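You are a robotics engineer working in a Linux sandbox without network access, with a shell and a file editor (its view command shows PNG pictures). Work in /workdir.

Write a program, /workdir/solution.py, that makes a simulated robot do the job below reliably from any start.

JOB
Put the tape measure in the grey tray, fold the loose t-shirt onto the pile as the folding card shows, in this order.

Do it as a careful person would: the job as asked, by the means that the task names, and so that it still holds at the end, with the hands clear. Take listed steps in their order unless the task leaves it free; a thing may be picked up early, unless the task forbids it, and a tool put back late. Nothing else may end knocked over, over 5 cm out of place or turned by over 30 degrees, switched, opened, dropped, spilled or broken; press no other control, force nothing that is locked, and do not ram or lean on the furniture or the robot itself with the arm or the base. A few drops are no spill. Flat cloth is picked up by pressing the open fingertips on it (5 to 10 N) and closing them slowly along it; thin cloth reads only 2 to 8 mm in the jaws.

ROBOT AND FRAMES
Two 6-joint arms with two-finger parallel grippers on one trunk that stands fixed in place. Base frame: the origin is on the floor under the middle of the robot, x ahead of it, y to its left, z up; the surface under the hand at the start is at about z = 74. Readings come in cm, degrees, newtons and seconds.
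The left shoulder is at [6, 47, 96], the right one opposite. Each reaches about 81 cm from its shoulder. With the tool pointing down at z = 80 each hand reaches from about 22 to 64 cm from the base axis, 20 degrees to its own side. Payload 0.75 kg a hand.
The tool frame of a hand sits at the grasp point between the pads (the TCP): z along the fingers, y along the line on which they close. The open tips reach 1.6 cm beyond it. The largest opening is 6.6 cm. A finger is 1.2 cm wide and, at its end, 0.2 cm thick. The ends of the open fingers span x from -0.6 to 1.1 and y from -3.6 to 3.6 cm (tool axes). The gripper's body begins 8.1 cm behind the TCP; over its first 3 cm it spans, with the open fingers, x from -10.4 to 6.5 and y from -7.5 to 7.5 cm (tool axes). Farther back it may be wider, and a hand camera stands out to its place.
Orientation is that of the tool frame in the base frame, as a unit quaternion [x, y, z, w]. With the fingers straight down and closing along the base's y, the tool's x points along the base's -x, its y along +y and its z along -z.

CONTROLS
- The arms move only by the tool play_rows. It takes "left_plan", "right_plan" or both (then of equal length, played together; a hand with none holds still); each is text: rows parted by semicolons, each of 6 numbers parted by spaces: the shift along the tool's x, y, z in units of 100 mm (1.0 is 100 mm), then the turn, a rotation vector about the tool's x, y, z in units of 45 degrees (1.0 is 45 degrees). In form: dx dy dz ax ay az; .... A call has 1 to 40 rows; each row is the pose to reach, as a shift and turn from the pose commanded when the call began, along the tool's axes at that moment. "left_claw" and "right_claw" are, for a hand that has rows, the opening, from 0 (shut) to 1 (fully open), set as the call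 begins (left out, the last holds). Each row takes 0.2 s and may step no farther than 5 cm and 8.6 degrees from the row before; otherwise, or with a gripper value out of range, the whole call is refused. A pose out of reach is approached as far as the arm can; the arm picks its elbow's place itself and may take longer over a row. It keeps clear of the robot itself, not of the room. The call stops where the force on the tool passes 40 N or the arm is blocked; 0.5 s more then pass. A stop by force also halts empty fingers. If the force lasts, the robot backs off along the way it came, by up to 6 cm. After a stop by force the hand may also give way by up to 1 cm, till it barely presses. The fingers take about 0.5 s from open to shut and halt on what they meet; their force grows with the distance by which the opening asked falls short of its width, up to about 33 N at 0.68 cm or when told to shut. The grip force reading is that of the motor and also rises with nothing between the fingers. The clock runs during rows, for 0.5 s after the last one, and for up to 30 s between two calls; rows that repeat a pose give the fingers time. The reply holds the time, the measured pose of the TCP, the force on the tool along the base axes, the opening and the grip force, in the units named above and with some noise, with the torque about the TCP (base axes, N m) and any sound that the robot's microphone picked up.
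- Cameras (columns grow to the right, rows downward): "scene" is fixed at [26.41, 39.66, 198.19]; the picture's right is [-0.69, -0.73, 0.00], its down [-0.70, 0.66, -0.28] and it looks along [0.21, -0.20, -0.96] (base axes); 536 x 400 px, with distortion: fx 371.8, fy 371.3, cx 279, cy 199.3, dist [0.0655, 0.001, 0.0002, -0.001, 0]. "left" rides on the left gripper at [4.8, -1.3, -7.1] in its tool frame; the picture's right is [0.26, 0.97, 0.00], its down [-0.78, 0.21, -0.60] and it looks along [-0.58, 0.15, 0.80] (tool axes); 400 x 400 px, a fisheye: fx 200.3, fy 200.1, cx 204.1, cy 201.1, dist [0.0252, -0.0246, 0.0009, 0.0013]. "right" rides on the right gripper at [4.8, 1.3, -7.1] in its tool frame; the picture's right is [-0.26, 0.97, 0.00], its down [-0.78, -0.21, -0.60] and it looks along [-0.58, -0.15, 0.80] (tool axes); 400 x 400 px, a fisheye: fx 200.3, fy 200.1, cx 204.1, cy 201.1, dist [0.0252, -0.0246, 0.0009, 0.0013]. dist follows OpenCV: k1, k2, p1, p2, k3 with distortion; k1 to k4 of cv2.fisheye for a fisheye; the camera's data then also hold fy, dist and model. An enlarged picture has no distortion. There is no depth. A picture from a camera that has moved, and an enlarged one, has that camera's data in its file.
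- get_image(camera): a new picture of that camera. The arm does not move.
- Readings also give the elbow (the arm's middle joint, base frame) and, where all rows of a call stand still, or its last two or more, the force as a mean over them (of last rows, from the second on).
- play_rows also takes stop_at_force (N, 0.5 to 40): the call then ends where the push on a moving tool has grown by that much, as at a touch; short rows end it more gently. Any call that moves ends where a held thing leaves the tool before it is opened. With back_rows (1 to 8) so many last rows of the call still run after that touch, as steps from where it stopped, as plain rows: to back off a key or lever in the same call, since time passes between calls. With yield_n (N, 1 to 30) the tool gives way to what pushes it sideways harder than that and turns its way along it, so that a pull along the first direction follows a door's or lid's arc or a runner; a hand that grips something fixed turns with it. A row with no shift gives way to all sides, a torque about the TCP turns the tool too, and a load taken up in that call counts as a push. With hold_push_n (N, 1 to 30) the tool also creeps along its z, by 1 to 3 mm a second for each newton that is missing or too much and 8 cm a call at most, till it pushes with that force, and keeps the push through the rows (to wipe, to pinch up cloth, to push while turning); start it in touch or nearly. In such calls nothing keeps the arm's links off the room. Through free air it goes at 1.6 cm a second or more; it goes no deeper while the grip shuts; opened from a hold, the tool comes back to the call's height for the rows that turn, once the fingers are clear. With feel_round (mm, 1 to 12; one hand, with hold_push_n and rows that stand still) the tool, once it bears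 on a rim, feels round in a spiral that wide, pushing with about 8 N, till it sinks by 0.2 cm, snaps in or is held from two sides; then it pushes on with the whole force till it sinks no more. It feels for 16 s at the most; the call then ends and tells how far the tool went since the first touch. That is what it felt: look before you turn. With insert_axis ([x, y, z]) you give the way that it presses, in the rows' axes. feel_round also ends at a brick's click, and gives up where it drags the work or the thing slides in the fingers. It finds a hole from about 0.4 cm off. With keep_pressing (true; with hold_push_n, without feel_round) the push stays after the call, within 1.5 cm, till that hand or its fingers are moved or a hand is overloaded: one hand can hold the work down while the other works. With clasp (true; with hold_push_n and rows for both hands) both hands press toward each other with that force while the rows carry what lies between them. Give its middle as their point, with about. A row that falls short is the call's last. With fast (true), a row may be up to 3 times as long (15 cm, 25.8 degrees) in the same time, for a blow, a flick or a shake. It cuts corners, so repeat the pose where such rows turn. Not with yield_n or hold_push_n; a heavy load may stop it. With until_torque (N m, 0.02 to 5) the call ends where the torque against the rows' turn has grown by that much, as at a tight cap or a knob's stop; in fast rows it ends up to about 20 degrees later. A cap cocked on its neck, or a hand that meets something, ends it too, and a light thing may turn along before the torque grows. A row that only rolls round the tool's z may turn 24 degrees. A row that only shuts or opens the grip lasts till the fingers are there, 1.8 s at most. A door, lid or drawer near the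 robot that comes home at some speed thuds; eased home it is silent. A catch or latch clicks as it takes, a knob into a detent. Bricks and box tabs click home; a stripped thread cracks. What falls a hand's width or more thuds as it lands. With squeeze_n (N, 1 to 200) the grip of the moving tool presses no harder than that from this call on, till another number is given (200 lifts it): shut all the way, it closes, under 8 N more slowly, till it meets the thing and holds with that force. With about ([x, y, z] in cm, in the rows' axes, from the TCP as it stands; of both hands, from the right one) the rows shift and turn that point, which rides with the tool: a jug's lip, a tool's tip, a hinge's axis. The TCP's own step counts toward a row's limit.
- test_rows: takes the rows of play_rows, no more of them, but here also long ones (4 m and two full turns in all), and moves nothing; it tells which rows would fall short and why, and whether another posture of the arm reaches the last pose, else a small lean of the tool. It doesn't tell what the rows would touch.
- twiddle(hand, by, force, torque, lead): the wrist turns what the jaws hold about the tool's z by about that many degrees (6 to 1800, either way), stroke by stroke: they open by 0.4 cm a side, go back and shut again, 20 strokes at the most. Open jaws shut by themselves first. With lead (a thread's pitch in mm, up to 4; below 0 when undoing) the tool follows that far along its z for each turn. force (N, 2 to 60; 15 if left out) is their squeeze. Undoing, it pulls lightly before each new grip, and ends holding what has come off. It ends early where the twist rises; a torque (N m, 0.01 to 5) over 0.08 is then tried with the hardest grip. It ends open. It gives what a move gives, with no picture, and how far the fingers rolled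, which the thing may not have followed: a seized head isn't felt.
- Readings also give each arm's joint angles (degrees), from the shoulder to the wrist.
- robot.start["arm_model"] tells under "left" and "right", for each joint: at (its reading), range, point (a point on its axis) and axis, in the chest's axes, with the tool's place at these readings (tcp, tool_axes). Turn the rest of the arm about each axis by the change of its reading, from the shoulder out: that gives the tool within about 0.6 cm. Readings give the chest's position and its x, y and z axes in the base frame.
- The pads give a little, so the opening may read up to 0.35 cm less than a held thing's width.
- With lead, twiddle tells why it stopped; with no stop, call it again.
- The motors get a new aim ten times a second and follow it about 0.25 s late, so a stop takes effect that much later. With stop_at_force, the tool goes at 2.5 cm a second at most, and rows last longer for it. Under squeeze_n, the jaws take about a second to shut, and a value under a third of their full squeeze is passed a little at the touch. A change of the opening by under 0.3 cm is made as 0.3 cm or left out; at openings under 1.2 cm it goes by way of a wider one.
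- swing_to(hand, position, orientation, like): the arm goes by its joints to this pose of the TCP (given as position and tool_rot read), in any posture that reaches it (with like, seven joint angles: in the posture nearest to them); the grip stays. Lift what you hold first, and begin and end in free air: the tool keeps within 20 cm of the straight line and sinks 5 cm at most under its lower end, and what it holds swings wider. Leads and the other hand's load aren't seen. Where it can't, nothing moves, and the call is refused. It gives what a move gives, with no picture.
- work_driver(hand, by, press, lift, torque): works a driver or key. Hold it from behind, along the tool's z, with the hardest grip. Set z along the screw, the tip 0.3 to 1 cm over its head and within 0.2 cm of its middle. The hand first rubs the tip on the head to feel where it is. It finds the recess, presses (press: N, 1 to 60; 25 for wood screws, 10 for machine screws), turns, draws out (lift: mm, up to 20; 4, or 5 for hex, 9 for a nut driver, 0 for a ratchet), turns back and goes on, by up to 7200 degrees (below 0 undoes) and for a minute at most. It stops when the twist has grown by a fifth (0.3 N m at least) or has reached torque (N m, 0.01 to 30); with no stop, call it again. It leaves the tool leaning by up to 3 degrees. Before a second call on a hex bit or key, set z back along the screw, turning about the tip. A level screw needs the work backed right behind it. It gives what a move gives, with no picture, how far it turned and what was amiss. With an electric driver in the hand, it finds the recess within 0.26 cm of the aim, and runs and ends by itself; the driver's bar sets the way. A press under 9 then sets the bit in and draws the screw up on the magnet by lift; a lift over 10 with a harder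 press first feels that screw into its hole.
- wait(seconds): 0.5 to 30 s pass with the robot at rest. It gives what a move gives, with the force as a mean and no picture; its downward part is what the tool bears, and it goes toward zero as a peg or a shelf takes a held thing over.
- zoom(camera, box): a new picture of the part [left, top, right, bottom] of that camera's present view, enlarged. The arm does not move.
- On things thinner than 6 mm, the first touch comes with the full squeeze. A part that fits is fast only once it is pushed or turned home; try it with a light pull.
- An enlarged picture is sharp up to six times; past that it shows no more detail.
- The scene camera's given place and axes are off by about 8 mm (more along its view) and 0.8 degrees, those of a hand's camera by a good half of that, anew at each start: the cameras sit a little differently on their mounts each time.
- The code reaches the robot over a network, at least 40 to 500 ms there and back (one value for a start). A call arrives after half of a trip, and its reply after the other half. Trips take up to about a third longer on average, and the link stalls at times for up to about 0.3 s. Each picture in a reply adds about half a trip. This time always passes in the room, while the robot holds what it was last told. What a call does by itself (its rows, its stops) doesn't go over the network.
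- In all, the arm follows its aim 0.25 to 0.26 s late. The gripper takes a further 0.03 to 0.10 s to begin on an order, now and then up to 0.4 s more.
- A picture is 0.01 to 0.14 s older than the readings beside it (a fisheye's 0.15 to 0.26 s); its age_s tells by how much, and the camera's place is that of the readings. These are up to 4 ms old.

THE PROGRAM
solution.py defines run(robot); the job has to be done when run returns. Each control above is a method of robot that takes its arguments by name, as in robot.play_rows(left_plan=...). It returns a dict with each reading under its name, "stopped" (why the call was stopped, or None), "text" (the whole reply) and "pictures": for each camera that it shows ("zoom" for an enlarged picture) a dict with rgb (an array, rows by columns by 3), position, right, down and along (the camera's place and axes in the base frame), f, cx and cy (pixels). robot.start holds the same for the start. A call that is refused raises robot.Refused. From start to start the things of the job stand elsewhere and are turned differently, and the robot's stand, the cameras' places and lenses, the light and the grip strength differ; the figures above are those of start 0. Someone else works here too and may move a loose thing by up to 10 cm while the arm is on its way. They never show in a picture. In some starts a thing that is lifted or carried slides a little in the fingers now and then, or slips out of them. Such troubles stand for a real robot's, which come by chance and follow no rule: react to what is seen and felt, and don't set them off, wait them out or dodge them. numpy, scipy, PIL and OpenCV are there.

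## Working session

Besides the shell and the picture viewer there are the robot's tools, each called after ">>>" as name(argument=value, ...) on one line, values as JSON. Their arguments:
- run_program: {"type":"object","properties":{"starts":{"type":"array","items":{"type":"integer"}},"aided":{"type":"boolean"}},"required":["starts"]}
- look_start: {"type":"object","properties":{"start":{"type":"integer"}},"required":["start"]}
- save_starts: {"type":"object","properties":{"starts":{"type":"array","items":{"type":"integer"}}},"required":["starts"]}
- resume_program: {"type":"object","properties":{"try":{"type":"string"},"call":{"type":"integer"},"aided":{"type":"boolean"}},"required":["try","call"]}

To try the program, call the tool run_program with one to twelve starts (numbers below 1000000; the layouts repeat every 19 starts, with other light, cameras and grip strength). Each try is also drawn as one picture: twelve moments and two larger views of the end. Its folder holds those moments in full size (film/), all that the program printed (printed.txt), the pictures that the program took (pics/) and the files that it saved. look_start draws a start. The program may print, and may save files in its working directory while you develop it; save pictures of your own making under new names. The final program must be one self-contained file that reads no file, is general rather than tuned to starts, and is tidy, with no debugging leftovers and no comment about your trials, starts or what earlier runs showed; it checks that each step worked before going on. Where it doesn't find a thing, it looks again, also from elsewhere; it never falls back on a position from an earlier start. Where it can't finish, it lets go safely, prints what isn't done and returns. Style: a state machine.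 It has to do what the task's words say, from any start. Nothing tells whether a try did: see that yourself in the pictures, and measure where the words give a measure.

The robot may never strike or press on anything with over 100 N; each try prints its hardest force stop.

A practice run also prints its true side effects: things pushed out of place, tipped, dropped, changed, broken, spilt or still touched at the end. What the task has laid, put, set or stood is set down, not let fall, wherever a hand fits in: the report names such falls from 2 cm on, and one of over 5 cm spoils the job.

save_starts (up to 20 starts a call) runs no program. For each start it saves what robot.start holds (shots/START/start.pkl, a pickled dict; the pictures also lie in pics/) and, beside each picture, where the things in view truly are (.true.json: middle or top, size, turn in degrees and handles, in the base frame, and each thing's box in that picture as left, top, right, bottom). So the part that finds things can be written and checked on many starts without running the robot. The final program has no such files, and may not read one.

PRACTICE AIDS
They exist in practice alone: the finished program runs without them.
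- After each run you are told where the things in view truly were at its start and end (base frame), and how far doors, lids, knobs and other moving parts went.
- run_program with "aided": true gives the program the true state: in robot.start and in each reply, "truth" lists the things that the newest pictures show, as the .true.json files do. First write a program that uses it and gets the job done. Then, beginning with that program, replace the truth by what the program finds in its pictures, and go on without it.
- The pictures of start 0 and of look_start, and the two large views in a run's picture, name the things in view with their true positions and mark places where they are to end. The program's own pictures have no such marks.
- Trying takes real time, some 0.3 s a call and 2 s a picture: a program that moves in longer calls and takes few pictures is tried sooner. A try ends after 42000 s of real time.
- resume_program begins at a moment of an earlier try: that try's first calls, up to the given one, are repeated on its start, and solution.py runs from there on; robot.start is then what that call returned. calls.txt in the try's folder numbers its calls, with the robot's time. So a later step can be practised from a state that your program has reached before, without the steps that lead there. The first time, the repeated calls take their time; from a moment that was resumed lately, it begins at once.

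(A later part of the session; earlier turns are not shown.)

```bash
cd /workdir; cat src/c_vision.py
```

```text
# ------------------------------------------------------------------ vision

def project(camera, points):
    """Pixel positions of points in a picture."""
    offsets = np.asarray(points, float) - camera["position"]
    x, y, z = (offsets @ np.asarray(camera[axis]) for axis in ("right", "down", "along"))
    k = camera.get("dist")
    if camera.get("model") == "fisheye":
        radius = np.hypot(x, y) + 1e-9
        angle = np.arctan2(radius, z)
        scale = angle * np.polyval([k[3], k[2], k[1], k[0], 1], angle ** 2) / radius
        u, v = x * scale, y * scale
    else:
        u, v = x / z, y / z
        if k is not None:
            r2 = u * u + v * v
            scale = np.polyval([k[4], k[1], k[0], 1], r2)
            u, v = (u * scale + 2 * k[2] * u * v + k[3] * (r2 + 2 * u * u),
                    v * scale + k[2] * (r2 + 2 * v * v) + 2 * k[3] * u * v)
    return np.stack([camera["cx"] + camera["f"] * u,
                     camera["cy"] + camera.get("fy", camera["f"]) * v], -1)


def remounted(camera, error):
    """The camera, shifted by error[:3] and turned by error[3:]."""
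    rotation = Rotation.from_rotvec(error[3:], degrees=True)
    axes = {axis: rotation.apply(camera[axis]) for axis in ("right", "down", "along")}
    return {**camera, **axes, "position": camera["position"] + error[:3]}


def colours(rgb):
    """Blueness, yellowness and brightness of each pixel."""
    red, green, blue = np.moveaxis(cv2.GaussianBlur(rgb.astype(np.float32), (0, 0), 0.7), 2, 0)
    total = red + green + blue
    return ((blue - red) / (total + 30), (np.minimum(red, 1.3 * green) - blue) / (total + 30),
            total / 3)


def disc(radius):
    return cv2.getStructuringElement(cv2.MORPH_ELLIPSE, (2 * radius + 1,) * 2).astype(bool)


def find_fingertips(picture, tip, tool):
    """Where the point of the shut fingers shows in a picture, or None."""
    expected, behind = project(picture, [tip, tip - tool.apply(UP)])
    per_cm = picture["f"] / np.linalg.norm(tip - picture["position"])
    ahead = (expected - behind) / np.linalg.norm(expected - behind)
    blue, _, light = colours(picture["rgb"])
    dark = (light < 0.42 * np.percentile(light, 80)) & (blue < 0.12)
    labels, count = ndimage.label(ndimage.binary_opening(dark, disc(1)))
    if count == 0:
        return None
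    rows, columns = np.nonzero(labels == 1 + np.argmax(np.bincount(labels.ravel())[1:]))
    spots = (np.c_[columns, rows] - expected) / per_cm
    spots = spots[np.linalg.norm(spots, axis=1) < 6.5]
    if len(spots) == 0:
        return None
    point = spots[spots @ ahead > (spots @ ahead).max() - 0.1].mean(0)
    dark_share = (np.linalg.norm(spots - point, axis=1) < 1.5).sum() / (np.pi * (1.5 * per_cm) ** 2)
    pointed = 0.08 < dark_share < 0.3 and np.linalg.norm(point) < 5.5
    return expected + point * per_cm if pointed else None


class Plan:
    """A picture laid out as seen from straight above, true for things at height z."""

    CORNER, SIZE, PER_CM = vec(14, -52), (72, 128), 4

    def __init__(self, picture, z):
        cells = np.stack(np.meshgrid(*(np.arange(n * self.PER_CM) for n in self.SIZE), indexing="ij"), -1)
        self.places = self.CORNER + cells / self.PER_CM
        pixels = project(picture, np.dstack([self.places, np.full(cells.shape[:2], z)]))
        rows, columns = picture["rgb"].shape[:2]
        seen = ((pixels > 1) & (pixels < (columns - 2, rows - 2))).all(2)
        self.rgb = cv2.remap(picture["rgb"], pixels.astype(np.float32), None, cv2.INTER_LINEAR)
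        blue, yellow, light = colours(self.rgb)
        table_light = np.percentile(light[seen], 70) if seen.any() else 0
        self.yellow = seen & (yellow > 0.17)
        self.cloth = ndimage.binary_opening(seen & (blue > 0.1), disc(1))
        self.grey = seen & (light < 0.62 * table_light) & ~self.cloth & ~self.yellow
        self.hidden = ~seen | ndimage.binary_opening(self.grey & (light < 0.4 * table_light), disc(2))

    def mask(self, polygon):
        corners = np.round((polygon - self.CORNER)[:, ::-1] * self.PER_CM).astype(np.int32)
        return cv2.fillPoly(np.zeros(self.cloth.shape, np.uint8), [corners], 1) > 0

    def patches(self, mask, least, most):
        """The filled connected parts of a mask with an area in that range, largest first."""
        labels, count = ndimage.label(ndimage.binary_fill_holes(mask))
        areas = np.bincount(labels.ravel())[1:] / self.PER_CM ** 2
        return [labels == 1 + i for i in np.argsort(-areas) if least < areas[i] < most]

    def edge(self, patch, unknown=False):
        """The points of a patch's outline that are in plain view."""
        rim = ndimage.binary_dilation(patch) & ~ndimage.binary_erosion(patch)
        return self.places[rim & ~ndimage.binary_dilation(self.hidden | unknown, disc(3))][::3]

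    def box(self, patch):
        """The smallest rectangle round a patch: frame (along its length), length, width."""
        centre, (a, b), angle = cv2.minAreaRect(self.places[patch].astype(np.float32))
        return Frame(centre, angle if a >= b else angle + 90), max(a, b), min(a, b)


def find_tape(picture):
    plan = Plan(picture, TABLE + TAPE_HEIGHT / 2)
    for patch in plan.patches(ndimage.binary_closing(plan.yellow, disc(1)), 11, 36):
        patch = ndimage.binary_opening(patch, disc(4))
        if patch.any():
            frame, length, width = plan.box(patch)
            if width > 0.72 * TAPE_WIDTH and length < 1.5 * TAPE_WIDTH:
                return frame.origin
    return None


def find_tray(picture):
    plan = Plan(picture, TABLE + TRAY_HEIGHT / 2)
    for patch in plan.patches(ndimage.binary_closing(plan.grey, disc(1)), 70, 170):
        patch = ndimage.binary_opening(patch, disc(4))
        if patch.any():
            frame, length, width = plan.box(patch)
            if abs(vec(length, width) - TRAY_SIZE - 0.8).max() < 2.0:
                return frame
    return None


def whole_shirt():
    return SHIRT_HALF + mirrored(SHIRT_HALF)


def find_spread_shirt(picture):
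    """The frame of the spread shirt: at the middle of the hem, heading for the collar."""
    plan = Plan(picture, TABLE + 0.3)
    cloth = sum(plan.patches(plan.cloth, 150, 3000), np.zeros(plan.cloth.shape)) > 0
    votes = np.where(cloth, 1, np.where(plan.hidden, 0, -1)).astype(np.float32)
    votes = np.pad(votes[::plan.PER_CM, ::plan.PER_CM], 32)
    best = None
    for heading in range(-180, 180, 10):
        frame = Frame(vec(32, 32, 0) - toward(heading) * SHIRT_LENGTH / 2, heading)
        corners = np.round(frame.polygon(whole_shirt())[:, ::-1]).astype(np.int32)
        inside = cv2.fillPoly(np.zeros((65, 65), np.uint8), [corners], 1) > 0
        pattern = 2.0 * inside - ndimage.binary_dilation(inside, disc(3))
        scores = cv2.matchTemplate(votes, pattern.astype(np.float32), cv2.TM_CCORR)
        cell = np.unravel_index(scores.argmax(), scores.shape)
        if best is None or scores.max() > best[0]:
            best = scores.max(), Frame(frame.origin[:2] - 32 + cell + plan.CORNER, heading)
    points = plan.edge(cloth)
    points = points[distance_to_outline(points, best[1].polygon(whole_shirt())) < 4]
    if len(points) < 200:
        return None
    frame, _, misfit = fit_outline(points, whole_shirt, best[1])
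    return frame if misfit < 1.5 else None


def find_block(picture, height, least, most, leave_out=(), near=None):
    """A squarish patch of cloth that high: its frame, (length, width) and edge points."""
    plan = Plan(picture, TABLE + height / 2)
    others = sum((plan.mask(polygon) for polygon in leave_out), np.zeros(plan.cloth.shape)) > 0
    others = ndimage.binary_dilation(others, disc(3))
    solid = ndimage.binary_opening(ndimage.binary_fill_holes(plan.cloth) & ~others, disc(3))
    patches = plan.patches(solid, least, most)
    if near is not None:
        patches.sort(key=lambda patch: np.linalg.norm(plan.places[patch].mean(0) - near[:2]))
    if not patches:
        return None
    frame, length, width = plan.box(patches[0])
    points = plan.edge(patches[0], others)
    if len(points) < 0.55 * (length + width) * 2 * plan.PER_CM * 2 / 3:
        return None
    frame, size, _ = fit_outline(points, rectangle, frame, (length, width))
    return frame, size, points


def area(x0, x1, y0, y1):
    """Points spread over a part of the table."""
    return np.array([(x, y, TABLE + 1) for x in np.linspace(x0, x1, 9) for y in np.linspace(y0, y1, 9)])


def around(point, reach):
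    return area(point[0] - reach, point[0] + reach, point[1] - reach, point[1] + reach)


class Eye:
    """The scene camera, and keeping the arms out of its way."""

    # Resting places, as (outward heading, distance) from each shoulder.
    RESTS = [(-50, 32), (0, 27), (25, 27), (50, 27), (75, 27), (20, 46), (45, 46), (65, 42)]
    SPOTS = {"left": [(40, 18), (58, 12), (48, 10), (50, 22), (42, 8)],
             "right": [(40, -2), (56, -8), (48, 0), (50, -12), (42, 6)]}

    def __init__(self, arms):
        self.arms = arms
        self.camera = arms.robot.start["pictures"]["scene"]
        self.place = np.array(self.camera["position"], float)
        self.error = np.zeros(6)

    def zoom(self, points):
        pixels = project(remounted(self.camera, self.error), points)
        size = self.camera["rgb"].shape[1::-1]
        box = np.clip([pixels.min(0) - 4, pixels.max(0) + 4], 0, size).astype(int)
        picture = self.arms.call("zoom", camera="scene", box=box.ravel().tolist())["pictures"]["zoom"]
        return remounted(picture, self.error)

    def rest(self, hand, points, choice=0):
        """The resting pose that hides least of the points (or the next best one)."""
        ranking = []
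        for heading, distance in self.RESTS:
            heading *= SIDE[hand]
            pose = self.arms.shoulder[hand] + toward(heading) * distance, pointing(heading)
            q = self.arms.solve(hand, *pose)
            covered = np.clip(1 - self.arms.sight_gap(hand, q, self.place, points) / 3, 0, 2).sum()
            ranking.append((covered + abs(q - self.arms.joints(hand))[:3].sum() / 200, pose))
        return sorted(ranking, key=lambda entry: entry[0])[choice][1]

    def step_aside(self, points, hands=HANDS, choice=0):
        goals = {h: self.rest(h, points, choice) for h in hands}
        goals = {h: pose for h, pose in goals.items() if np.linalg.norm(pose[0] - self.arms.tip(h)) > 3}
        if goals:
            self.arms.travel(goals)

    def find(self, what, finder, points):
        """What finder makes of a clear view of the points; tries other and wider views too."""
        for choice in range(3):
            self.step_aside(points, choice=choice)
            middle = points.mean(0)
            found = finder(self.zoom(middle + (points - middle) * (1.1 + 0.3 * choice)))
            if found is not None:
                return found
        raise GiveUp(f"{what} was not found")

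    def showing(self, hand, tip):
        """The pose that best shows the point of the fingers to the camera."""
        ray = (tip - self.place) / np.linalg.norm(tip - self.place)
        ranking = []
        for heading in range(-90, 46, 15):
            for roll in range(-180, 180, 30):
                tool = pointing(heading * SIDE[hand], 60, roll)
                q = self.arms.solve(hand, tip, tool)
                if q is not None and max(abs(q[3]), abs(q[5])) < 150 and q[4] > 15:
                    gap = self.arms.sight_gap(hand, q, self.place, tip[None])[0]
                    _, across, along = abs(tool.inv().apply(ray))
                    ranking.append((along + 0.5 * across + 0.2 * max(0, -1 - gap), tool))
        return tip, min(ranking, key=lambda entry: entry[0])[1]

    def sightings(self, hand):
        """Two sightings of the hand's fingertips that agree: (picture, read place, pixel)."""
        self.step_aside(area(35, 62, -15, 25), [h for h in HANDS if h != hand])
        seen = []
        for spot in self.SPOTS[hand]:
            self.arms.travel({hand: self.showing(hand, at(spot, TABLE + 10))}, opening=0)
            self.arms.shift({hand: -2 * UP}, step=1.0)
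            tip, tool = self.arms.tip(hand), self.arms.rotation(hand)
            picture = self.zoom(around(tip, 8) + UP * (tip[2] - TABLE - 1))
            pixel = find_fingertips(picture, tip, tool)
            if pixel is None:
                continue
            edge = tool.apply([1, 0, 0])
            ahead, along_edge = project(picture, [tip + tool.apply(UP), tip + edge]) - project(picture, tip)
            corner = tip + 0.5 * edge * np.clip(3 * (ahead @ along_edge) / (ahead @ ahead), -1, 1)
            miss = (pixel - project(picture, corner)) * np.linalg.norm(tip - self.place) / picture["f"]
            for earlier, earlier_miss in seen:
                if np.linalg.norm(miss - earlier_miss) < 1.5:
                    return [earlier, (picture, corner, pixel)]
            seen.append(((picture, corner, pixel), miss))
        raise GiveUp(f"the {hand} fingertips were not seen")

    def calibrate(self):
        """Find how the camera sits on its mount and where the fingertips truly are."""
        seen = {h: self.sightings(h) for h in HANDS}
        likely = vec(1, 1, 1, 0.8, 0.8, 0.8, 0.45, 0.45, 0.45, 0.45)

        def errors(x):
            misses = [(project(remounted(picture, x[:6]), tip + at(offset, 0)) - pixel)
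                      * np.linalg.norm(tip - self.place) / picture["f"] / 0.25
                      for h, offset in zip(HANDS, x[6:].reshape(2, 2)) for picture, tip, pixel in seen[h]]
            return np.r_[np.ravel(misses), x / likely]

        x = least_squares(errors, np.zeros(10)).x
        self.error = x[:6]
        self.arms.offset = {h: at(offset, 0) for h, offset in zip(HANDS, x[6:].reshape(2, 2))}
```

```bash
cd /workdir; cat src/d_job.py src/e_run.py; cat dev/hooks.py dev/build.sh dev/ghost.py dev/v_ghost.py
```

```text
# --------------------------------------------------------------------- job

class Job:
    """The state machine: each state does one step and returns the next state."""

    CREASE = 10.0      # the side folds' distance from the shirt's middle line
    STRIP_WIDTH = 18.2
    BITE = 2.5         # how far in from an edge a pinch starts
    RIDGE = 4.0
    DRAG = 4.0
    TAUT = 0
    PACKET_SLOPE, PACKET_OPENING, PACKET_DEPTH = 50, 5.5, 2.0
    PILE_PUSH = 10

    def __init__(self, robot):
        self.arms = Arms(robot)
        self.eye = Eye(self.arms)
        self.tries = {}
        self.tape = self.tray = self.pile = self.home = None
        self.shirt = None

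    def run(self):
        state = self.calibrate
        while state is not None:
            self.tries[state.__name__] = self.tries.get(state.__name__, 0) + 1
            if self.tries[state.__name__] > 5:
                raise GiveUp(f"{state.__name__} keeps failing")
            state = self.enter(state)

    def enter(self, state):
        return state()

    def note(self, *args):
        pass

    # ---- handling cloth

    def holding(self, hands=HANDS):
        return all(self.arms.opening(h) > 0.07 for h in hands)

    def hover(self, poses, opening, clearance=0.8):
        """Bring the open hands down from above to just short of their poses."""
        arms = self.arms
        arms.travel({h: (tip + UP * 7, tool) for h, (tip, tool) in poses.items()}, opening=opening)
        for height, step in ((clearance + 1.5, 3.0), (clearance, 1.0)):
            arms.play({h: [(tip + UP * height, tool)] for h, (tip, tool) in poses.items()}, step=step)

    def pinch(self, poses, opening=4.0):
        """Press the open fingertips on the cloth and close them along it."""
        self.hover(poses, opening)
        press = dict(hold_push_n=7, insert_axis=self.arms.downward(poses))
        self.arms.stay(poses, 4, **press)
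        self.arms.stay(poses, opening=0, **press)
        return {h: self.arms.tip(h) for h in poses}

    def scoop(self, edges, headings, rolls, slope, opening, depth):
        """Slide one finger of each hand so deep under an edge, along its heading, and close."""
        arms, starts, ends = self.arms, {}, {}
        for h, edge in edges.items():
            tool = pointing(headings[h], slope, rolls[h])
            finger = tool.apply([0, opening / 2 + 0.1, 0])
            middle = edge + finger * np.sign(finger[2])
            ends[h], tool = arms.reaching(h, middle + toward(headings[h]) * depth, tool)
            starts[h] = middle - toward(headings[h]) * 1.8, tool
        self.hover(starts, opening, 0.4)
        arms.stay(edges, 4, hold_push_n=5)
        self.note("pressed")
        arms.play({h: [(at(end, arms.tip(h)[2]), arms.rotation(h))] for h, end in ends.items()},
                  step=1.0, hold_push_n=5)
        self.note("slid")
        arms.stay(edges, opening=0)
        return {h: arms.tip(h) for h in edges}

    def draw_taut(self):
        arms = self.arms
        outward = arms.tip("left") - arms.tip("right")
        axis = arms.rotation("left").inv().apply(at(outward, 0) / np.linalg.norm(outward[:2]))
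        arms.stay(["left"], 4, hold_push_n=self.TAUT, insert_axis=axis.tolist())

    def let_go(self, outward, opening=1.8, distance=4.5, rise=2.0):
        """Open a little, draw the fingers out along those headings and lift the hands."""
        arms = self.arms
        arms.stay(outward, opening=opening)
        arms.move({h: [(arms.tip(h) + toward(heading) * distance + UP * height, arms.rotation(h))
                       for height in (rise, 9)] for h, heading in outward.items()}, step=3.0)

    def slide(self, start, goal, spots, height, push, opening=5.0, detour=0.0):
        """Press on spots of a thing that lies in the frame start and slide it to goal."""
        arms, pivot = self.arms, np.mean(list(spots.values()), 0)
        swing = wrap(goal.heading - start.heading)
        shares = np.linspace(0, 1, 4 + int(abs(swing) / 10))
        frames = []
        for u in shares:
            middle = start.point(*pivot) * (1 - u) + goal.point(*pivot) * u + detour * np.sin(np.pi * u)
            heading = start.heading + swing * u
            frames.append(Frame(middle - Frame(UP, heading).point(*pivot), heading))
        ways = {}
        for h, spot in spots.items():
            reaches = np.array([frame.point(*spot) - arms.shoulder[h] for frame in frames])
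            strain = np.clip(np.linalg.norm(reaches[:, :2], axis=1) - 56, 0.01, None)
            across = heading_of(reaches.T) + 90 - swing * shares
            closing = np.average(across, weights=strain) + swing * shares
            ways[h] = [arms.level(h, frame.point(*spot, height), c) for frame, c in zip(frames, closing)]
        self.hover({h: way[0] for h, way in ways.items()}, opening)
        arms.stay(spots, 5, hold_push_n=push)
        self.note("pressed")
        arms.play({h: [(at(tip, arms.tip(h)[2]), tool) for tip, tool in way[1:]] for h, way in ways.items()},
                  step=1.7, swing=6, hold_push_n=push)
        self.note("slid")
        arms.shift({h: UP * 8 for h in spots}, step=3.0)

    def rolling(self, tips, headings, slope, motion):
        """For each hand, the roll to grip with and the sense that turns the cloth over toward motion."""
        senses = {h: np.sign(toward(headings[h]) @ toward(motion + 90)) for h in HANDS}
        return {h: self.arms.first_roll(h, tips[h], headings[h], slope, senses[h]) for h in HANDS}, senses

    def carry(self, stations, step=3.0):
        return self.arms.play({h: self.arms.rolled(h, stations[h]) for h in HANDS}, step=step, swing=12, fast=True)

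    def pile_outline(self):
        return self.pile.polygon(rectangle(PILE_LENGTH + 3, PILE_WIDTH + 3))

    # ---- the tape measure

    def calibrate(self):
        self.eye.calibrate()
        return self.take_tape

    def see_tape_and_tray(self):
        def finder(picture):
            tape, tray = find_tape(picture), find_tray(picture)
            return None if tape is None or tray is None else (tape, tray)

        self.tape, self.tray = self.eye.find("the tape measure or the tray", finder, area(22, 62, -42, -2))

    def take_tape(self):
        arms = self.arms
        self.see_tape_and_tray()
        if (abs(self.tray.local(self.tape)) < (vec(*TRAY_SIZE) - TAPE_WIDTH) / 2 + 0.4).all():
            return self.spread_face_down
        tool = pointing(wrap(2 * (heading_of(self.tray.origin - self.tape) - 40)) / 2 + 40)
        self.hover({"right": arms.reaching("right", self.tape + UP * 2, tool)}, OPEN)
        near = find_tape(arms.call("get_image", camera="right")["pictures"]["right"])
        self.note("near", near, self.tape)
        if near is None or np.linalg.norm(near + arms.offset["right"] - self.tape) > 2.2:
            return self.back_off(self.take_tape)
        goal = (2 * self.tape + near + arms.offset["right"]) / 3
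        arms.move({"right": [(goal + UP * 0.6, tool)]}, step=0.8, stop_at_force=12)
        if arms.tip("right")[2] > TABLE + 1.5:
            return self.back_off(self.take_tape)
        arms.stay(["right"], opening=0)
        if not self.has_tape():
            return self.back_off(self.take_tape)
        return self.put_tape

    def has_tape(self):
        return abs(self.arms.opening("right") - TAPE_WIDTH) < 0.6

    def back_off(self, state):
        self.arms.stay(["right"], opening=OPEN)
        self.arms.shift({"right": UP * 9})
        return state

    def put_tape(self):
        """Carry the tape just above the tray's rim and set it down inside."""
        arms = self.arms
        grip, tool = arms.tip("right"), arms.rotation("right")
        heading = heading_of(tool.apply([-1, 0, 0]))
        turned = pointing(heading + wrap(2 * (self.tray.heading + 90 - heading)) / 2)
        carry, floor = grip[2] + TRAY_HEIGHT + 1.3, grip[2] + TRAY_FLOOR
        arms.move({"right": [(at(grip, carry), tool)]}, step=1.5)
        arms.move({"right": [(at(grip, carry), tool), (at(self.tray.origin, carry), turned)]}, step=2.5)
        self.note("carried")
        if not self.has_tape():
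            return self.back_off(self.take_tape)
        arms.move({"right": [(at(self.tray.origin, carry - 0.9), turned)]}, step=1.0)
        arms.move({"right": [(at(self.tray.origin, floor), turned)]}, step=0.8, stop_at_force=10)
        self.note("lowered", floor)
        if arms.tip("right")[2] > floor + 1.0 and self.has_tape():
            arms.move({"right": [(at(self.tray.origin, carry), turned), (at(grip, carry), tool)]}, step=2.5)
            arms.move({"right": [(grip, tool)]}, step=1.0)
        arms.stay(["right"], opening=TAPE_WIDTH + 1.0)
        arms.shift({"right": UP * 9})
        return self.take_tape

    # ---- the shirt

    def see_spread_shirt(self):
        def finder(picture):
            shirt = find_spread_shirt(picture)
            pile = shirt and find_block(picture, PILE_HEIGHT, 300, 700, [shirt.polygon(whole_shirt())])
            return pile and (shirt, pile[0])

        self.shirt, self.pile = self.eye.find("the shirt or the pile", finder, area(22, 74, -18, 62))

    def lane(self):
        """The middle of the free stretch of table between the tray and the pile."""
        tray = self.tray.polygon(rectangle(*TRAY_SIZE))[:, 1].max()
        pile = self.pile.polygon(rectangle(PILE_LENGTH, PILE_WIDTH))[:, 1].min()
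        return float(np.clip(8.5, tray + 25, pile - 25) if pile - tray > 50 else (tray + pile) / 2)

    def spread_face_down(self):
        """Lift the shirt by the line of its first side fold and lay it face down, crosswise."""
        arms = self.arms
        self.see_spread_shirt()
        shirt, top = self.shirt, shoulder_line(self.CREASE) - 1.8
        held = self.pinch({"left": arms.level("left", shirt.point(top, self.CREASE), shirt.heading + 90),
                           "right": arms.level("right", shirt.point(self.BITE - 2, self.CREASE), shirt.heading)},
                          self.RIDGE)
        self.note("pinched")
        arms.shift({h: UP * 4 for h in HANDS}, step=2.0)
        self.note("raised")
        if not self.holding():
            arms.shift({h: -UP * 2 for h in HANDS}, step=2.0)
            self.let_go({"left": shirt.heading, "right": shirt.heading + 180}, 3.0, 2.0)
            return self.spread_face_down
        span, middle = np.linalg.norm(held["left"] - held["right"]), (held["left"] + held["right"]) / 2
        y = self.lane() - 1.9

        def carry(*stations, **options):
            ways = {h: [] for h in HANDS}
            for place, height, heading, slope in stations:
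                for h, tool in (("left", pointing(heading)), ("right", pointing(heading, slope, 90))):
                    ways[h].append((at(place + toward(heading) * SIDE[h] * span / 2, TABLE + height), tool))
            return arms.move(ways, **options)

        carry((middle + vec(-3, -4, 0), 17, shirt.heading + 6, 20), (vec(38, y + 4, 0), 33, 40, 30),
              (vec(28, y, 0), 40, 78, 35), (vec(22, y, 0), 40, 90, 35), step=4.5)
        self.note("hanging")
        far = 63.0
        carry((vec(28, y, 0), 36, 90, 35), (vec(40, y, 0), 25, 90, 35), (vec(far - self.DRAG - 4, y, 0), 10, 90, 35),
              (vec(far - self.DRAG, y, 0), 4.5, 90, 35), (vec(far, y, 0), 2.5, 90, 35), step=3.2)
        self.note("laid")
        self.let_go({"left": 60, "right": -90}, 2.0, 3.0, 3.0)
        self.shirt = Frame(vec(far - self.CREASE + 1, y - 20.8), 90)
        return self.fold_near_side

    def see_cloth(self, height, shape, sizes):
        """Fit an outline to the shirt near where it was left: sizes, misfit, edge points."""
        def finder(picture):
            found = find_block(picture, height, 250, 2000, [self.pile_outline()], self.shirt.point(20, 0))
            return found and found[2]

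        corners = self.shirt.polygon(shape(*sizes))
        (x0, y0), (x1, y1) = corners.min(0) - 4, corners.max(0) + 4
        points = self.eye.find("the shirt", finder, area(x0, x1, y0, y1))
        self.shirt, sizes, misfit = fit_outline(points, shape, self.shirt, sizes)
        self.note("seen", self.shirt.origin, self.shirt.heading, sizes, misfit)
        return sizes, misfit, self.shirt.local(points)

    def fold_near_side(self):
        arms = self.arms
        far, misfit, edge = self.see_cloth(1.2, lambda *far: SHIRT_HALF + mirrored(folded_half(*far)), (9.5, 9.5))
        shirt = self.shirt

        def corner(outward):
            reach = edge @ outward
            return edge[reach > reach.max() - 0.3].mean(0)

        inward = {"left": -158.0, "right": 0.0}
        grips = {"left": corner((0.25, 0.97)) + (1.5, -2.4), "right": corner((-0.7, 0.7)) + (0, -2.0)}
        grips = {h: grips[h] + toward(inward[h])[:2] * (self.BITE - 2) for h in HANDS}
        headings = {h: shirt.heading + inward[h] for h in HANDS}
        tips = {h: shirt.point(*grips[h]) for h in HANDS}
        rolls, senses = self.rolling(tips, headings, 40, shirt.heading - 90)
        self.pinch({h: arms.level(h, tips[h], headings[h] + 90 - rolls[h]) for h in HANDS})
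        self.note("pinched", grips)
        arms.move({h: [(shirt.point(*grips[h], 3.5), pointing(headings[h], 15, rolls[h])),
                       (shirt.point(*grips[h] + (0, -0.5), 5.0), pointing(headings[h], 40, rolls[h]))] for h in HANDS},
                  step=2.0, swing=13, fast=True)
        self.note("raised")
        if not self.holding():
            arms.shift({h: -UP * 3 for h in HANDS}, step=2.0)
            self.let_go({h: headings[h] + 180 for h in HANDS}, 3.0)
            return self.fold_near_side
        ways = {h: [] for h in HANDS}
        for h in HANDS:
            s, t = grips[h]
            crease = self.STRIP_WIDTH - np.interp(s, (0, SHIRT_LENGTH), far)
            crease = np.clip(crease, 7.8, 10.5) + 0.4
            radius = t - crease
            for u in np.arange(2, 9) / 8:
                height = max(0.75 * radius * np.sin(np.pi * u), 5.0 - 2.6 * u)
                heading = headings[h] + u * wrap(shirt.heading + 90 + 90 * SIDE[h] - headings[h])
                ways[h].append((shirt.point(s, crease + radius * np.cos(np.pi * u), height),
                                heading, 40, rolls[h] + senses[h] * 175 * u))
        self.carry(ways)
        self.note("folded")
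        self.let_go({"left": shirt.heading, "right": shirt.heading + 180})
        return self.swing_strip

    def see_strip(self):
        def shape(at_hem, at_top, stretch):
            half = [(s * stretch / SHIRT_LENGTH, t) for s, t in folded_half(at_hem / 2, at_top / 2)]
            return half + mirrored(half)

        return self.see_cloth(2.0, shape, (PILE_WIDTH, PILE_WIDTH, SHIRT_LENGTH))

    def swing_strip(self):
        """Turn the strip so that it lies between the hands with the collar nearest."""
        self.see_strip()
        goal = Frame(vec(64.3, 0), 180)
        if abs(wrap(self.shirt.heading - goal.heading)) < 12 and abs(self.shirt.origin - goal.origin).max() < 3.5:
            return self.fold_hem
        detour = vec(0, max(0, self.lane() - 6), 0)
        self.slide(self.shirt, goal, {"left": (29, -4.5), "right": (10, 4.5)}, 0.8, 4, detour=detour)
        self.shirt = goal
        return self.swing_strip

    @staticmethod
    def side_edges(edge, s):
        """Where the outline crosses s on the side of each hand, for a frame heading for the robot."""
        near = edge[abs(edge[:, 0] - s) < 1.5, 1]
        return {h: -SIDE[h] * np.percentile(-SIDE[h] * near[-SIDE[h] * near > 0], 70) for h in HANDS}

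    def fold_hem(self):
        arms = self.arms
        (_, _, length), _, edge = self.see_strip()
        strip, inset = self.shirt, 2.5
        sides = self.side_edges(edge, inset + 1.0)
        edges = {h: strip.point(inset + 1.0, sides[h]) for h in HANDS}
        headings = {h: strip.heading - 180 - 70 * SIDE[h] for h in HANDS}
        rolls, senses = self.rolling(edges, headings, 45, strip.heading)
        held = self.scoop(edges, headings, rolls, 45, 3.0, 3.0)
        self.note("scooped", sides)
        held = {h: strip.local(held[h]) + (0, -SIDE[h] * 1.2) for h in HANDS}
        arms.move({h: [(strip.point(*held[h], 4), arms.rotation(h))] for h in HANDS}, step=2.0)
        self.note("raised")
        if not self.holding():
            arms.shift({h: -UP * 2 for h in HANDS}, step=2.0)
            self.let_go({h: headings[h] + 180 for h in HANDS}, 3.0)
            return self.fold_hem

        def carry(*stations):
            self.carry({h: [(strip.point(held[h][0] + s, held[h][1], height),
                             strip.heading - 180 + SIDE[h] * (swivel - 90), slope, rolls[h] + senses[h] * roll)
                            for s, height, swivel, slope, roll in stations] for h in HANDS})

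        lift, back = 23.5, -5.5
        carry((-1.5, 10, 23, 52, 40), (-4, 18, 26, 60, 62), (back, lift, 28, 66, 76))
        if self.TAUT:
            self.note("slack")
            before = arms.tip("left")
            self.draw_taut()
            gain = np.clip(np.linalg.norm(arms.tip("left") - before), 0, 4)
            held = {h: held[h] + (0, -SIDE[h] * gain / 2) for h in HANDS}
        self.note("up")
        neck = inset + back + (length - inset + 3.0 - lift)
        end = neck - 1.0 - 2 * inset
        carry(*[(back + (end - back) * u, lift + (3.2 - lift) * w, 28 - 38 * u, 66 - 16 * w, roll)
                for u, w, roll in ((.25, .15, 100), (.55, .38, 126), (.8, .65, 153), (.95, .88, 168), (1, 1, 178))])
        self.note("folded")
        self.let_go({h: strip.heading - 100 * SIDE[h] for h in HANDS})
        self.shirt = Frame(strip.point(neck - 10.5, 0), strip.heading)
        return self.fetch_pile

    def see_pile(self, near, height=PILE_HEIGHT, leave_out=()):
        """The pile's frame, heading away from the robot as its collars do."""
        frame, size, _ = self.eye.find(
            "the pile", lambda picture: find_block(picture, height, 300, 900, leave_out, near), around(near, 19))
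        heading = frame.heading + (0 if size[0] > size[1] else 90)
        self.note("pile", frame.origin, heading, size)
        return Frame(frame.origin, wrap(2 * heading) / 2)

    def fetch_pile(self):
        size, misfit, edge = self.see_cloth(4.0, rectangle, (22, 19.5))
        packet = self.shirt
        self.pile = self.see_pile(self.pile.origin, leave_out=[packet.polygon(rectangle(*size + 1))])
        if self.home is None:
            self.home = self.pile
        near_end = packet.polygon(rectangle(*size))[:, 0].min()
        goal = Frame(vec(min(33, near_end - PILE_LENGTH / 2 - 2.0), 4), 0)
        if abs(self.pile.origin - goal.origin)[1] < 4 and abs(self.pile.heading) < 10:
            return self.stack
        detour = vec((goal.origin[0] - self.pile.origin[0]) * 0.45, 0, 0)
        self.slide(self.pile, goal, {"left": (0, 0)}, PILE_HEIGHT, 10, OPEN, detour)
        self.pile = goal
        return self.fetch_pile

    def stack(self):
        """Take the folded shirt by its collar end and lay it on the pile, turned over."""
        arms, pile = self.arms, self.pile
        size, misfit, edge = self.see_cloth(4.0, rectangle, (22, 19.5))
        packet, s = self.shirt, size[0] / 2 - 3.2
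        sides = self.side_edges(edge, s)
        headings = {h: packet.heading - 180 - 90 * SIDE[h] for h in HANDS}
        edges = {h: packet.point(s, sides[h]) for h in HANDS}
        rolls, senses = self.rolling(edges, headings, self.PACKET_SLOPE, packet.heading + 180)
        held = self.scoop(edges, headings, rolls, self.PACKET_SLOPE, self.PACKET_OPENING, self.PACKET_DEPTH)
        self.note("scooped", sides)
        held = {h: packet.local(held[h]) + (0, -SIDE[h] * 1.0) for h in HANDS}
        arms.move({h: [(packet.point(*held[h], 5), arms.rotation(h))] for h in HANDS}, step=2.0)
        self.note("raised")
        if not self.holding():
            arms.shift({h: -UP * 2.5 for h in HANDS}, step=2.0)
            self.let_go({h: headings[h] + 180 for h in HANDS}, 4.0)
            return self.stack
        hang = PILE_HEIGHT + size[0] / 2 + s

        def carry(*stations):
            self.carry({h: [(frame.point(along, -held[h][1], height), frame.heading - 90 * SIDE[h], slope,
                             rolls[h] + senses[h] * roll) for frame, along, height, slope, roll in stations]
                        for h in HANDS}, step=2.6)

        here = Frame(packet.origin, packet.heading - 180)
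        carry((here, 1.5 - s, 12, 55, 40), (here, 4 - s, 20, 60, 72), (here, 3 - s, hang + 3.5, 65, 90))
        if self.TAUT:
            self.note("slack")
            before = arms.tip("left")
            self.draw_taut()
            gain = np.clip(np.linalg.norm(arms.tip("left") - before), 0, 4)
            held = {h: held[h] + (0, -SIDE[h] * gain / 2) for h in HANDS}
        self.note("hanging")
        start = -size[0] / 2 + 0.5
        carry((pile, start, hang + 3.0, 65, 90))
        self.note("over")
        end = np.mean([held[h][0] for h in HANDS])
        carry(*[(pile, start + (end - start) * u, hang + (PILE_HEIGHT + 2.0 - hang) * w, 65, roll)
                for u, w, roll in ((0.08, 0.0, 95), (.35, .22, 117), (.65, .5, 144), (.88, .8, 166), (1, 1, 178))])
        self.note("laid")
        self.let_go({h: pile.heading + 90 * SIDE[h] for h in HANDS}, 3.2, 5.5, 0.8)
        return self.return_pile

    def return_pile(self):
        self.pile = self.see_pile(self.pile.origin, PILE_HEIGHT + 3.5)
        if np.linalg.norm(self.pile.origin - self.home.origin) < 1.5 or self.tries["return_pile"] > 1:
            return None
        self.slide(self.pile, self.home, {"left": (0, 0)}, PILE_HEIGHT + 4, self.PILE_PUSH, OPEN)
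        self.pile = self.home
        return self.return_pile


def run(robot):
    Job(robot).run()

# ---- development hooks
import os, pickle, time, traceback
np.set_printoptions(precision=1, suppress=True, linewidth=200)
START = int(os.getcwd().split('start')[-1].split('_')[0])
LOG = open('log.txt', 'a')
def log(*a): print(*a, file=LOG, flush=True)
def short(x):
    if isinstance(x, dict): return '{' + ' '.join(f'{k[0]}:{short(v)}' for k, v in x.items()) + '}'
    if isinstance(x, (float, np.floating)): return f'{x:.1f}'
    return str(x)
class DevArms(Arms):
    n = 0; truth = None
    def call(self, name, **k):
        r = super().call(name, **k); self.n += 1
        if r.get('truth') and name == 'zoom': self.truth = r['truth']
        extra = [l for l in r['text'].split('\n') if l and not l.startswith(('left_', 'right_', 'clock', 'chest', 'left joints', 'right joints', 'head pan'))] if name in ('play_rows', 'swing_to') else []
        if r.get('stopped') or extra or name == 'swing_to': log(f'  ! #{self.n} {name} {r.get("stopped")}', ' | '.join(extra)[:260])
        return r
class DevEye(Eye):
    k = 0; tag = ''
    def zoom(self, points):
        p = super().zoom(points); self.k += 1; name = f'v{self.k:02d}_{self.tag}'
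        cv2.imwrite(name + '.png', p['rgb'][:, :, ::-1])
        pickle.dump(dict(pic=p, truth=self.arms.truth, tips={h: self.arms.tip(h) for h in HANDS}, rots={h: self.arms.rotation(h).as_quat() for h in HANDS}, error=self.error, offset=self.arms.offset), open(name + '.pkl', 'wb'))
        return p
class DevJob(Job):
    SNAP = ()
    def __init__(self, robot):
        super().__init__(robot); self.arms = DevArms(robot); self.eye = DevEye(self.arms); self.t0 = time.time()
    def enter(self, state):
        self.name = self.eye.tag = state.__name__
        log(f'== {self.name} #{self.arms.n} t={self.arms.state["clock"]} real={time.time() - self.t0:.0f}')
        nxt = state()
        if self.name == 'calibrate': log('  error', self.eye.error, 'offset', short(self.arms.offset))
        return nxt
    def true(self, name):
        T = [t for t in self.arms.truth or [] if t['name'] == name]
        return ' '.join(' '.join(f'{k}={v}' for k, v in t.items() if k in ('centre', 'yaw', 'corners', 'top_z', 'neck', 'lies_open') and not (k == 'yaw' and 'tape' in name)) for t in T).replace(', ', ',')
    def see_tape_and_tray(self):
        super().see_tape_and_tray(); log('  tape', self.tape[:2], self.true('tape measure'), 'tray', self.tray.origin[:2], round(self.tray.heading), self.true('grey tray'))
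    def see_spread_shirt(self):
        super().see_spread_shirt(); log('  shirt', self.shirt.origin[:2], short(self.shirt.heading), 'pile', self.pile.origin[:2], self.true('folded blue t-shirt'), 'lane', short(self.lane()))
    def note(self, tag, *args):
        a = self.arms
        if tag == 'seen': return log('  seen', *map(short, args), '|', self.true('blue t-shirt'))
        if tag == 'pile': return log('  pile', *map(short, args), '|', self.true('folded blue t-shirt'), '|', self.true('blue t-shirt') if self.name == 'return_pile' else '')
        log(f'  #{a.n} {tag}', *map(short, args), *[f"| {h[0]} {a.tip(h)} F{np.round(a.state[h + '_contact_force']).astype(int)} w{a.opening(h)}" for h in HANDS])
        if (self.name, tag) in self.SNAP:
            self.eye.tag = self.name + '-' + tag; m = (a.tip('left') + a.tip('right')) / 2; r = 12 + np.linalg.norm(a.tip('left') - a.tip('right')) / 2
            self.eye.zoom(np.vstack([around(m, r), around(m, r * .7) + UP * (m[2] - TABLE + 3)])); self.eye.tag = self.name
def run(robot):
    job = make(robot)
    try: job.run()
    except Exception: log(traceback.format_exc()[-900:])
    log('end', job.arms.state['clock'], round(time.time() - job.t0))
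#!/bin/bash
# build.sh [extra files...] : without arguments the final program
cd /workdir
if [ $# = 0 ]; then cat src/a_base.py src/b_arms.py src/c_vision.py src/d_job.py src/e_run.py > solution.py
else cat src/a_base.py src/b_arms.py src/c_vision.py src/d_job.py dev/hooks.py "$@" > solution.py; fi
class Ghost(DevJob):
    """runs the cloth motions without cloth"""
    def holding(self, hands=HANDS): return True
    def see_cloth(self, height, shape, sizes):
        P = np.array(shape(*sizes)); pts = np.vstack([np.linspace(a, b, 30) for a, b in zip(P, np.roll(P, -1, 0))])
        return np.array(sizes, float), 0, pts
    def see_pile(self, near, height=0, leave_out=()): return self.pile
class G(Ghost):
    def see_spread_shirt(self):
        global TABLE
        super().see_spread_shirt(); TABLE = 77.5
        self.shirt = Frame(self.shirt.origin, self.shirt.heading); self.pile = Frame(self.pile.origin, wrap(2 * self.pile.heading) / 2)
        call = self.arms.call
        def quiet(name, **k):
            k.pop('hold_push_n', 0); k.pop('insert_axis', 0); return call(name, **k)
        self.arms.call = quiet
    def see_cloth(self, *a):
        self.eye.step_aside(area(25, 68, -18, 32)); return super().see_cloth(*a)
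    def return_pile(self):
        self.eye.step_aside(around(self.pile.origin, 19)); return super().return_pile()
    def note(self, tag, *args):
        super().note(tag, *args)
        if tag in ('folded', 'laid', 'over', 'raised'): log('     q', self.arms.joints('left').round(), self.arms.joints('right').round())
def make(robot): return G(robot)
```

```bash
cd /workdir; ls runs | tr '\n' ' '; ls runs/009_start22 runs/009_start22/* | head -60; for s in 22 23 27; do echo "--- $s"; grep -v "stops so far" runs/009_start$s/log.txt 2>/dev/null | head -30 | cut -c1-260; done
```

```text
002_start0 003_start3 004_start0 004_start12 004_start5 004_start8 005_start0 005_start1 005_start10 005_start12 005_start13 005_start17 005_start18 005_start3 005_start5 005_start7 005_start8 005_start9 006_start0 006_start11 006_start15 006_start16 006_start2 006_start5 006_start6 006_start7 007_start0 007_start1 007_start10 007_start12 007_start13 007_start17 007_start3 007_start5 007_start6 007_start7 007_start8 007_start9 008_start0 008_start10 008_start5 008_start7 009_start19 009_start20 009_start21 009_start22 009_start23 009_start24 009_start25 009_start26 009_start27 009_start28 009_start29 009_start30 runs/009_start22/calls.txt
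runs/009_start22/film.png
runs/009_start22/log.txt
runs/009_start22/printed.txt
runs/009_start22/solution.py
runs/009_start22/v01_calibrate.pkl
runs/009_start22/v01_calibrate.png
runs/009_start22/v02_calibrate.pkl
runs/009_start22/v02_calibrate.png
runs/009_start22/v03_calibrate.pkl
runs/009_start22/v03_calibrate.png
runs/009_start22/v04_calibrate.pkl
runs/009_start22/v04_calibrate.png
runs/009_start22/v05_calibrate.pkl
runs/009_start22/v05_calibrate.png
runs/009_start22/v06_calibrate.pkl
runs/009_start22/v06_calibrate.png
runs/009_start22/v07_take_tape.pkl
runs/009_start22/v07_take_tape.png
runs/009_start22/v08_take_tape.pkl
runs/009_start22/v08_take_tape.png
runs/009_start22/v09_take_tape.pkl
runs/009_start22/v09_take_tape.png

runs/009_start22:
calls.txt
film
film.png
log.txt
pics
printed.txt
solution.py
v01_calibrate.pkl
v01_calibrate.png
v02_calibrate.pkl
v02_calibrate.png
v03_calibrate.pkl
v03_calibrate.png
v04_calibrate.pkl
v04_calibrate.png
v05_calibrate.pkl
v05_calibrate.png
v06_calibrate.pkl
v06_calibrate.png
v07_take_tape.pkl
v07_take_tape.png
v08_take_tape.pkl
v08_take_tape.png
v09_take_tape.pkl
v09_take_tape.png

runs/009_start22/film:
00_0s.png
01_6s.png
02_6s.png
03_12s.png
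04_18s.png
05_23s.png
06_23s.png
07_28s.png
--- 22
== calibrate #0 t=0.0 real=0
  error [ 0.2  0.4  0.1 -0.4 -0.3  0.5] offset {l:[0.3 0.8 0. ] r:[-0.3 -0.9  0. ]}
== take_tape #20 t=29.8 real=61
~~~~~^^
  File "solution.py", line 608, in run
    state = self.enter(state)
  File "solution.py", line 1045, in enter
    nxt = state()
  File "solution.py", line 718, in take_tape
    self.see_tape_and_tray()
    ~~~~~~~~~~~~~~~~~~~~~~^^
  File "solution.py", line 1052, in see_tape_and_tray
    super().see_tape_and_tray(); log('  tape', self.tape[:2], self.true('tape measure'), 'tray', self.tray.origin[:2], round(self.tray.heading), self.true('grey tray'))
    ~~~~~~~~~~~~~~~~~~~~~~~~~^^
  File "solution.py", line 714, in see_tape_and_tray
    self.tape, self.tray = self.eye.find("the tape measure or the tray", finder, area(22, 62, -42, -2))
                           ~~~~~~~~~~~~~^^^^^^^^^^^^^^^^^^^^^^^^^^^^^^^^^^^^^^^^^^^^^^^^^^^^^^^^^^^^^^^
  File "solution.py", line 527, in find
    raise GiveUp(f"{what} was not found")
<run_path>.GiveUp: the tape measure or the tray was not found

end 39.1 81
--- 23
== calibrate #0 t=0.0 real=0
  error [ 0.9  0.9 -0.1 -0.4 -0.5 -0.4] offset {l:[0.3 1.3 0. ] r:[-0.5 -1.5  0. ]}
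== take_tape #14 t=20.4 real=40
  tape [ 36.1 -19.1] centre=[36.2,-20.1,74.9] tray [ 47.6 -25.1] 111 
  #20 near [ 36.5 -20.6  74. ] [ 36.1 -19.1  74. ] | l [49.7 64.1 94.9] F[ 3  1 -1] w0.0 | r [ 36.2 -19.2  76.8] F[1 0 3] w6.58
== take_tape #22 t=32.6 real=64
  tape [ 36.2 -18.9] centre=[36.2,-20.1,74.9] tray [ 47.6 -25.1] 111 
  #28 near [ 36.6 -20.6  74. ] [ 36.2 -18.9  74. ] | l [49.7 64.1 95. ] F[2 1 0] w0.0 | r [ 36.4 -19.1  76.8] F[2 1 2] w6.58
== take_tape #30 t=44.1 real=84
  tape [ 36.1 -18.9] centre=[36.2,-20.1,74.9] tray [ 47.6 -25.1] 111 
  #36 near [ 36.6 -20.6  74. ] [ 36.1 -18.9  74. ] | l [49.7 64.1 95.1] F[2 1 0] w0.0 | r [ 36.1 -18.8  76.8] F[1 1 2] w6.58
== take_tape #38 t=55.7 real=106
  tape [ 36.2 -19.5] centre=[36.2,-20.1,74.9] tray [ 47.4 -25.2] 111 centre=[47.7,-25.5,75.0] yaw=-70.0
  #48 near [ 36.5 -20.6  74. ] [ 36.2 -19.5  74. ] | l [26.6 83.3 96.1] F[10 -4  0] w0.0 | r [ 36.3 -19.4  76.9] F[0 1 3] w6.58
== take_tape #50 t=71.6 real=139
  tape [ 36.1 -19.5] centre=[36.2,-20.1,74.9] tray [ 47.4 -25.2] 111 centre=[47.7,-25.5,75.0] yaw=-70.0
  #60 near [ 36.5 -20.6  74. ] [ 36.1 -19.5  74. ] | l [27.  83.3 95.6] F[10 -5  0] w0.0 | r [ 36.2 -19.4  76.8] F[0 1 3] w6.58
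Traceback (most recent call last):
  File "solution.py", line 1065, in run
    try: job.run()
         ~~~~~~~^^
  File "solution.py", line 607, in run
    raise GiveUp(f"{state.__name__} keeps failing")
<run_path>.GiveUp: take_tape keeps failing

end 86.7 169
--- 27
== calibrate #0 t=0.0 real=0
  error [-0.9 -0.6 -0.5 -0.3  0.8 -0.8] offset {l:[-1.   0.3  0. ] r:[ 1.2 -0.2  0. ]}
== take_tape #17 t=28.5 real=59
  tape [ 36.6 -12.9] centre=[37.8,-13.8,74.9] tray [ 36.4 -27.3] 68 centre=[38.1,-28.0,75.0] yaw=-111.0
  #23 near [ 38.5 -13.7  74. ] [ 36.6 -12.9  74. ] | l [47.7 62.9 94.8] F[4 0 0] w0.0 | r [ 36.8 -12.9  76.8] F[1 0 3] w6.6
== take_tape #25 t=41.5 real=81
  tape [ 36.6 -12.9] centre=[37.8,-13.8,74.9] tray [ 36.4 -27.3] 69 centre=[38.1,-28.0,75.0] yaw=-111.0
  #31 near [ 38.8 -13.5  74. ] [ 36.6 -12.9  74. ] | l [47.7 62.9 94.9] F[3 1 0] w0.0 | r [ 36.7 -13.   76.8] F[1 1 2] w6.6
== take_tape #33 t=53.4 real=104
  tape [ 36.6 -12.9] centre=[37.8,-13.8,74.9] tray [ 36.4 -27.3] 69 centre=[38.1,-28.0,75.0] yaw=-111.0
  #39 near [ 38.6 -13.6  74. ] [ 36.6 -12.9  74. ] | l [47.7 62.8 95. ] F[ 2  1 -1] w0.0 | r [ 36.6 -12.9  76.7] F[1 1 3] w6.6
== take_tape #41 t=65.1 real=128
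  tape [ 36.6 -12.9] centre=[37.8,-13.8,74.9] tray [ 36.4 -27.3] 68 centre=[38.1,-28.0,75.0] yaw=-111.0
  #47 near [ 38.5 -13.7  74. ] [ 36.6 -12.9  74. ] | l [47.7 62.8 95.1] F[1 0 0] w0.0 | r [ 36.7 -12.9  76.8] F[2 0 2] w6.6
== take_tape #49 t=76.9 real=150
  tape [ 36.6 -12.9] centre=[37.8,-13.8,74.9] tray [ 36.4 -27.3] 69 centre=[38.1,-28.0,75.0] yaw=-111.0
  #55 near [ 38.5 -13.6  74. ] [ 36.6 -12.9  74. ] | l [47.7 62.8 95.1] F[ 1  0 -1] w0.0 | r [ 36.6 -13.1  76.7] F[ 0 -2  3] w6.6
Traceback (most recent call last):
  File "solution.py", line 1065, in run
    try: job.run()
         ~~~~~~~^^
  File "solution.py", line 607, in run
    raise GiveUp(f"{state.__name__} keeps failing")
<run_path>.GiveUp: take_tape keeps failing

end 89.0 174
```

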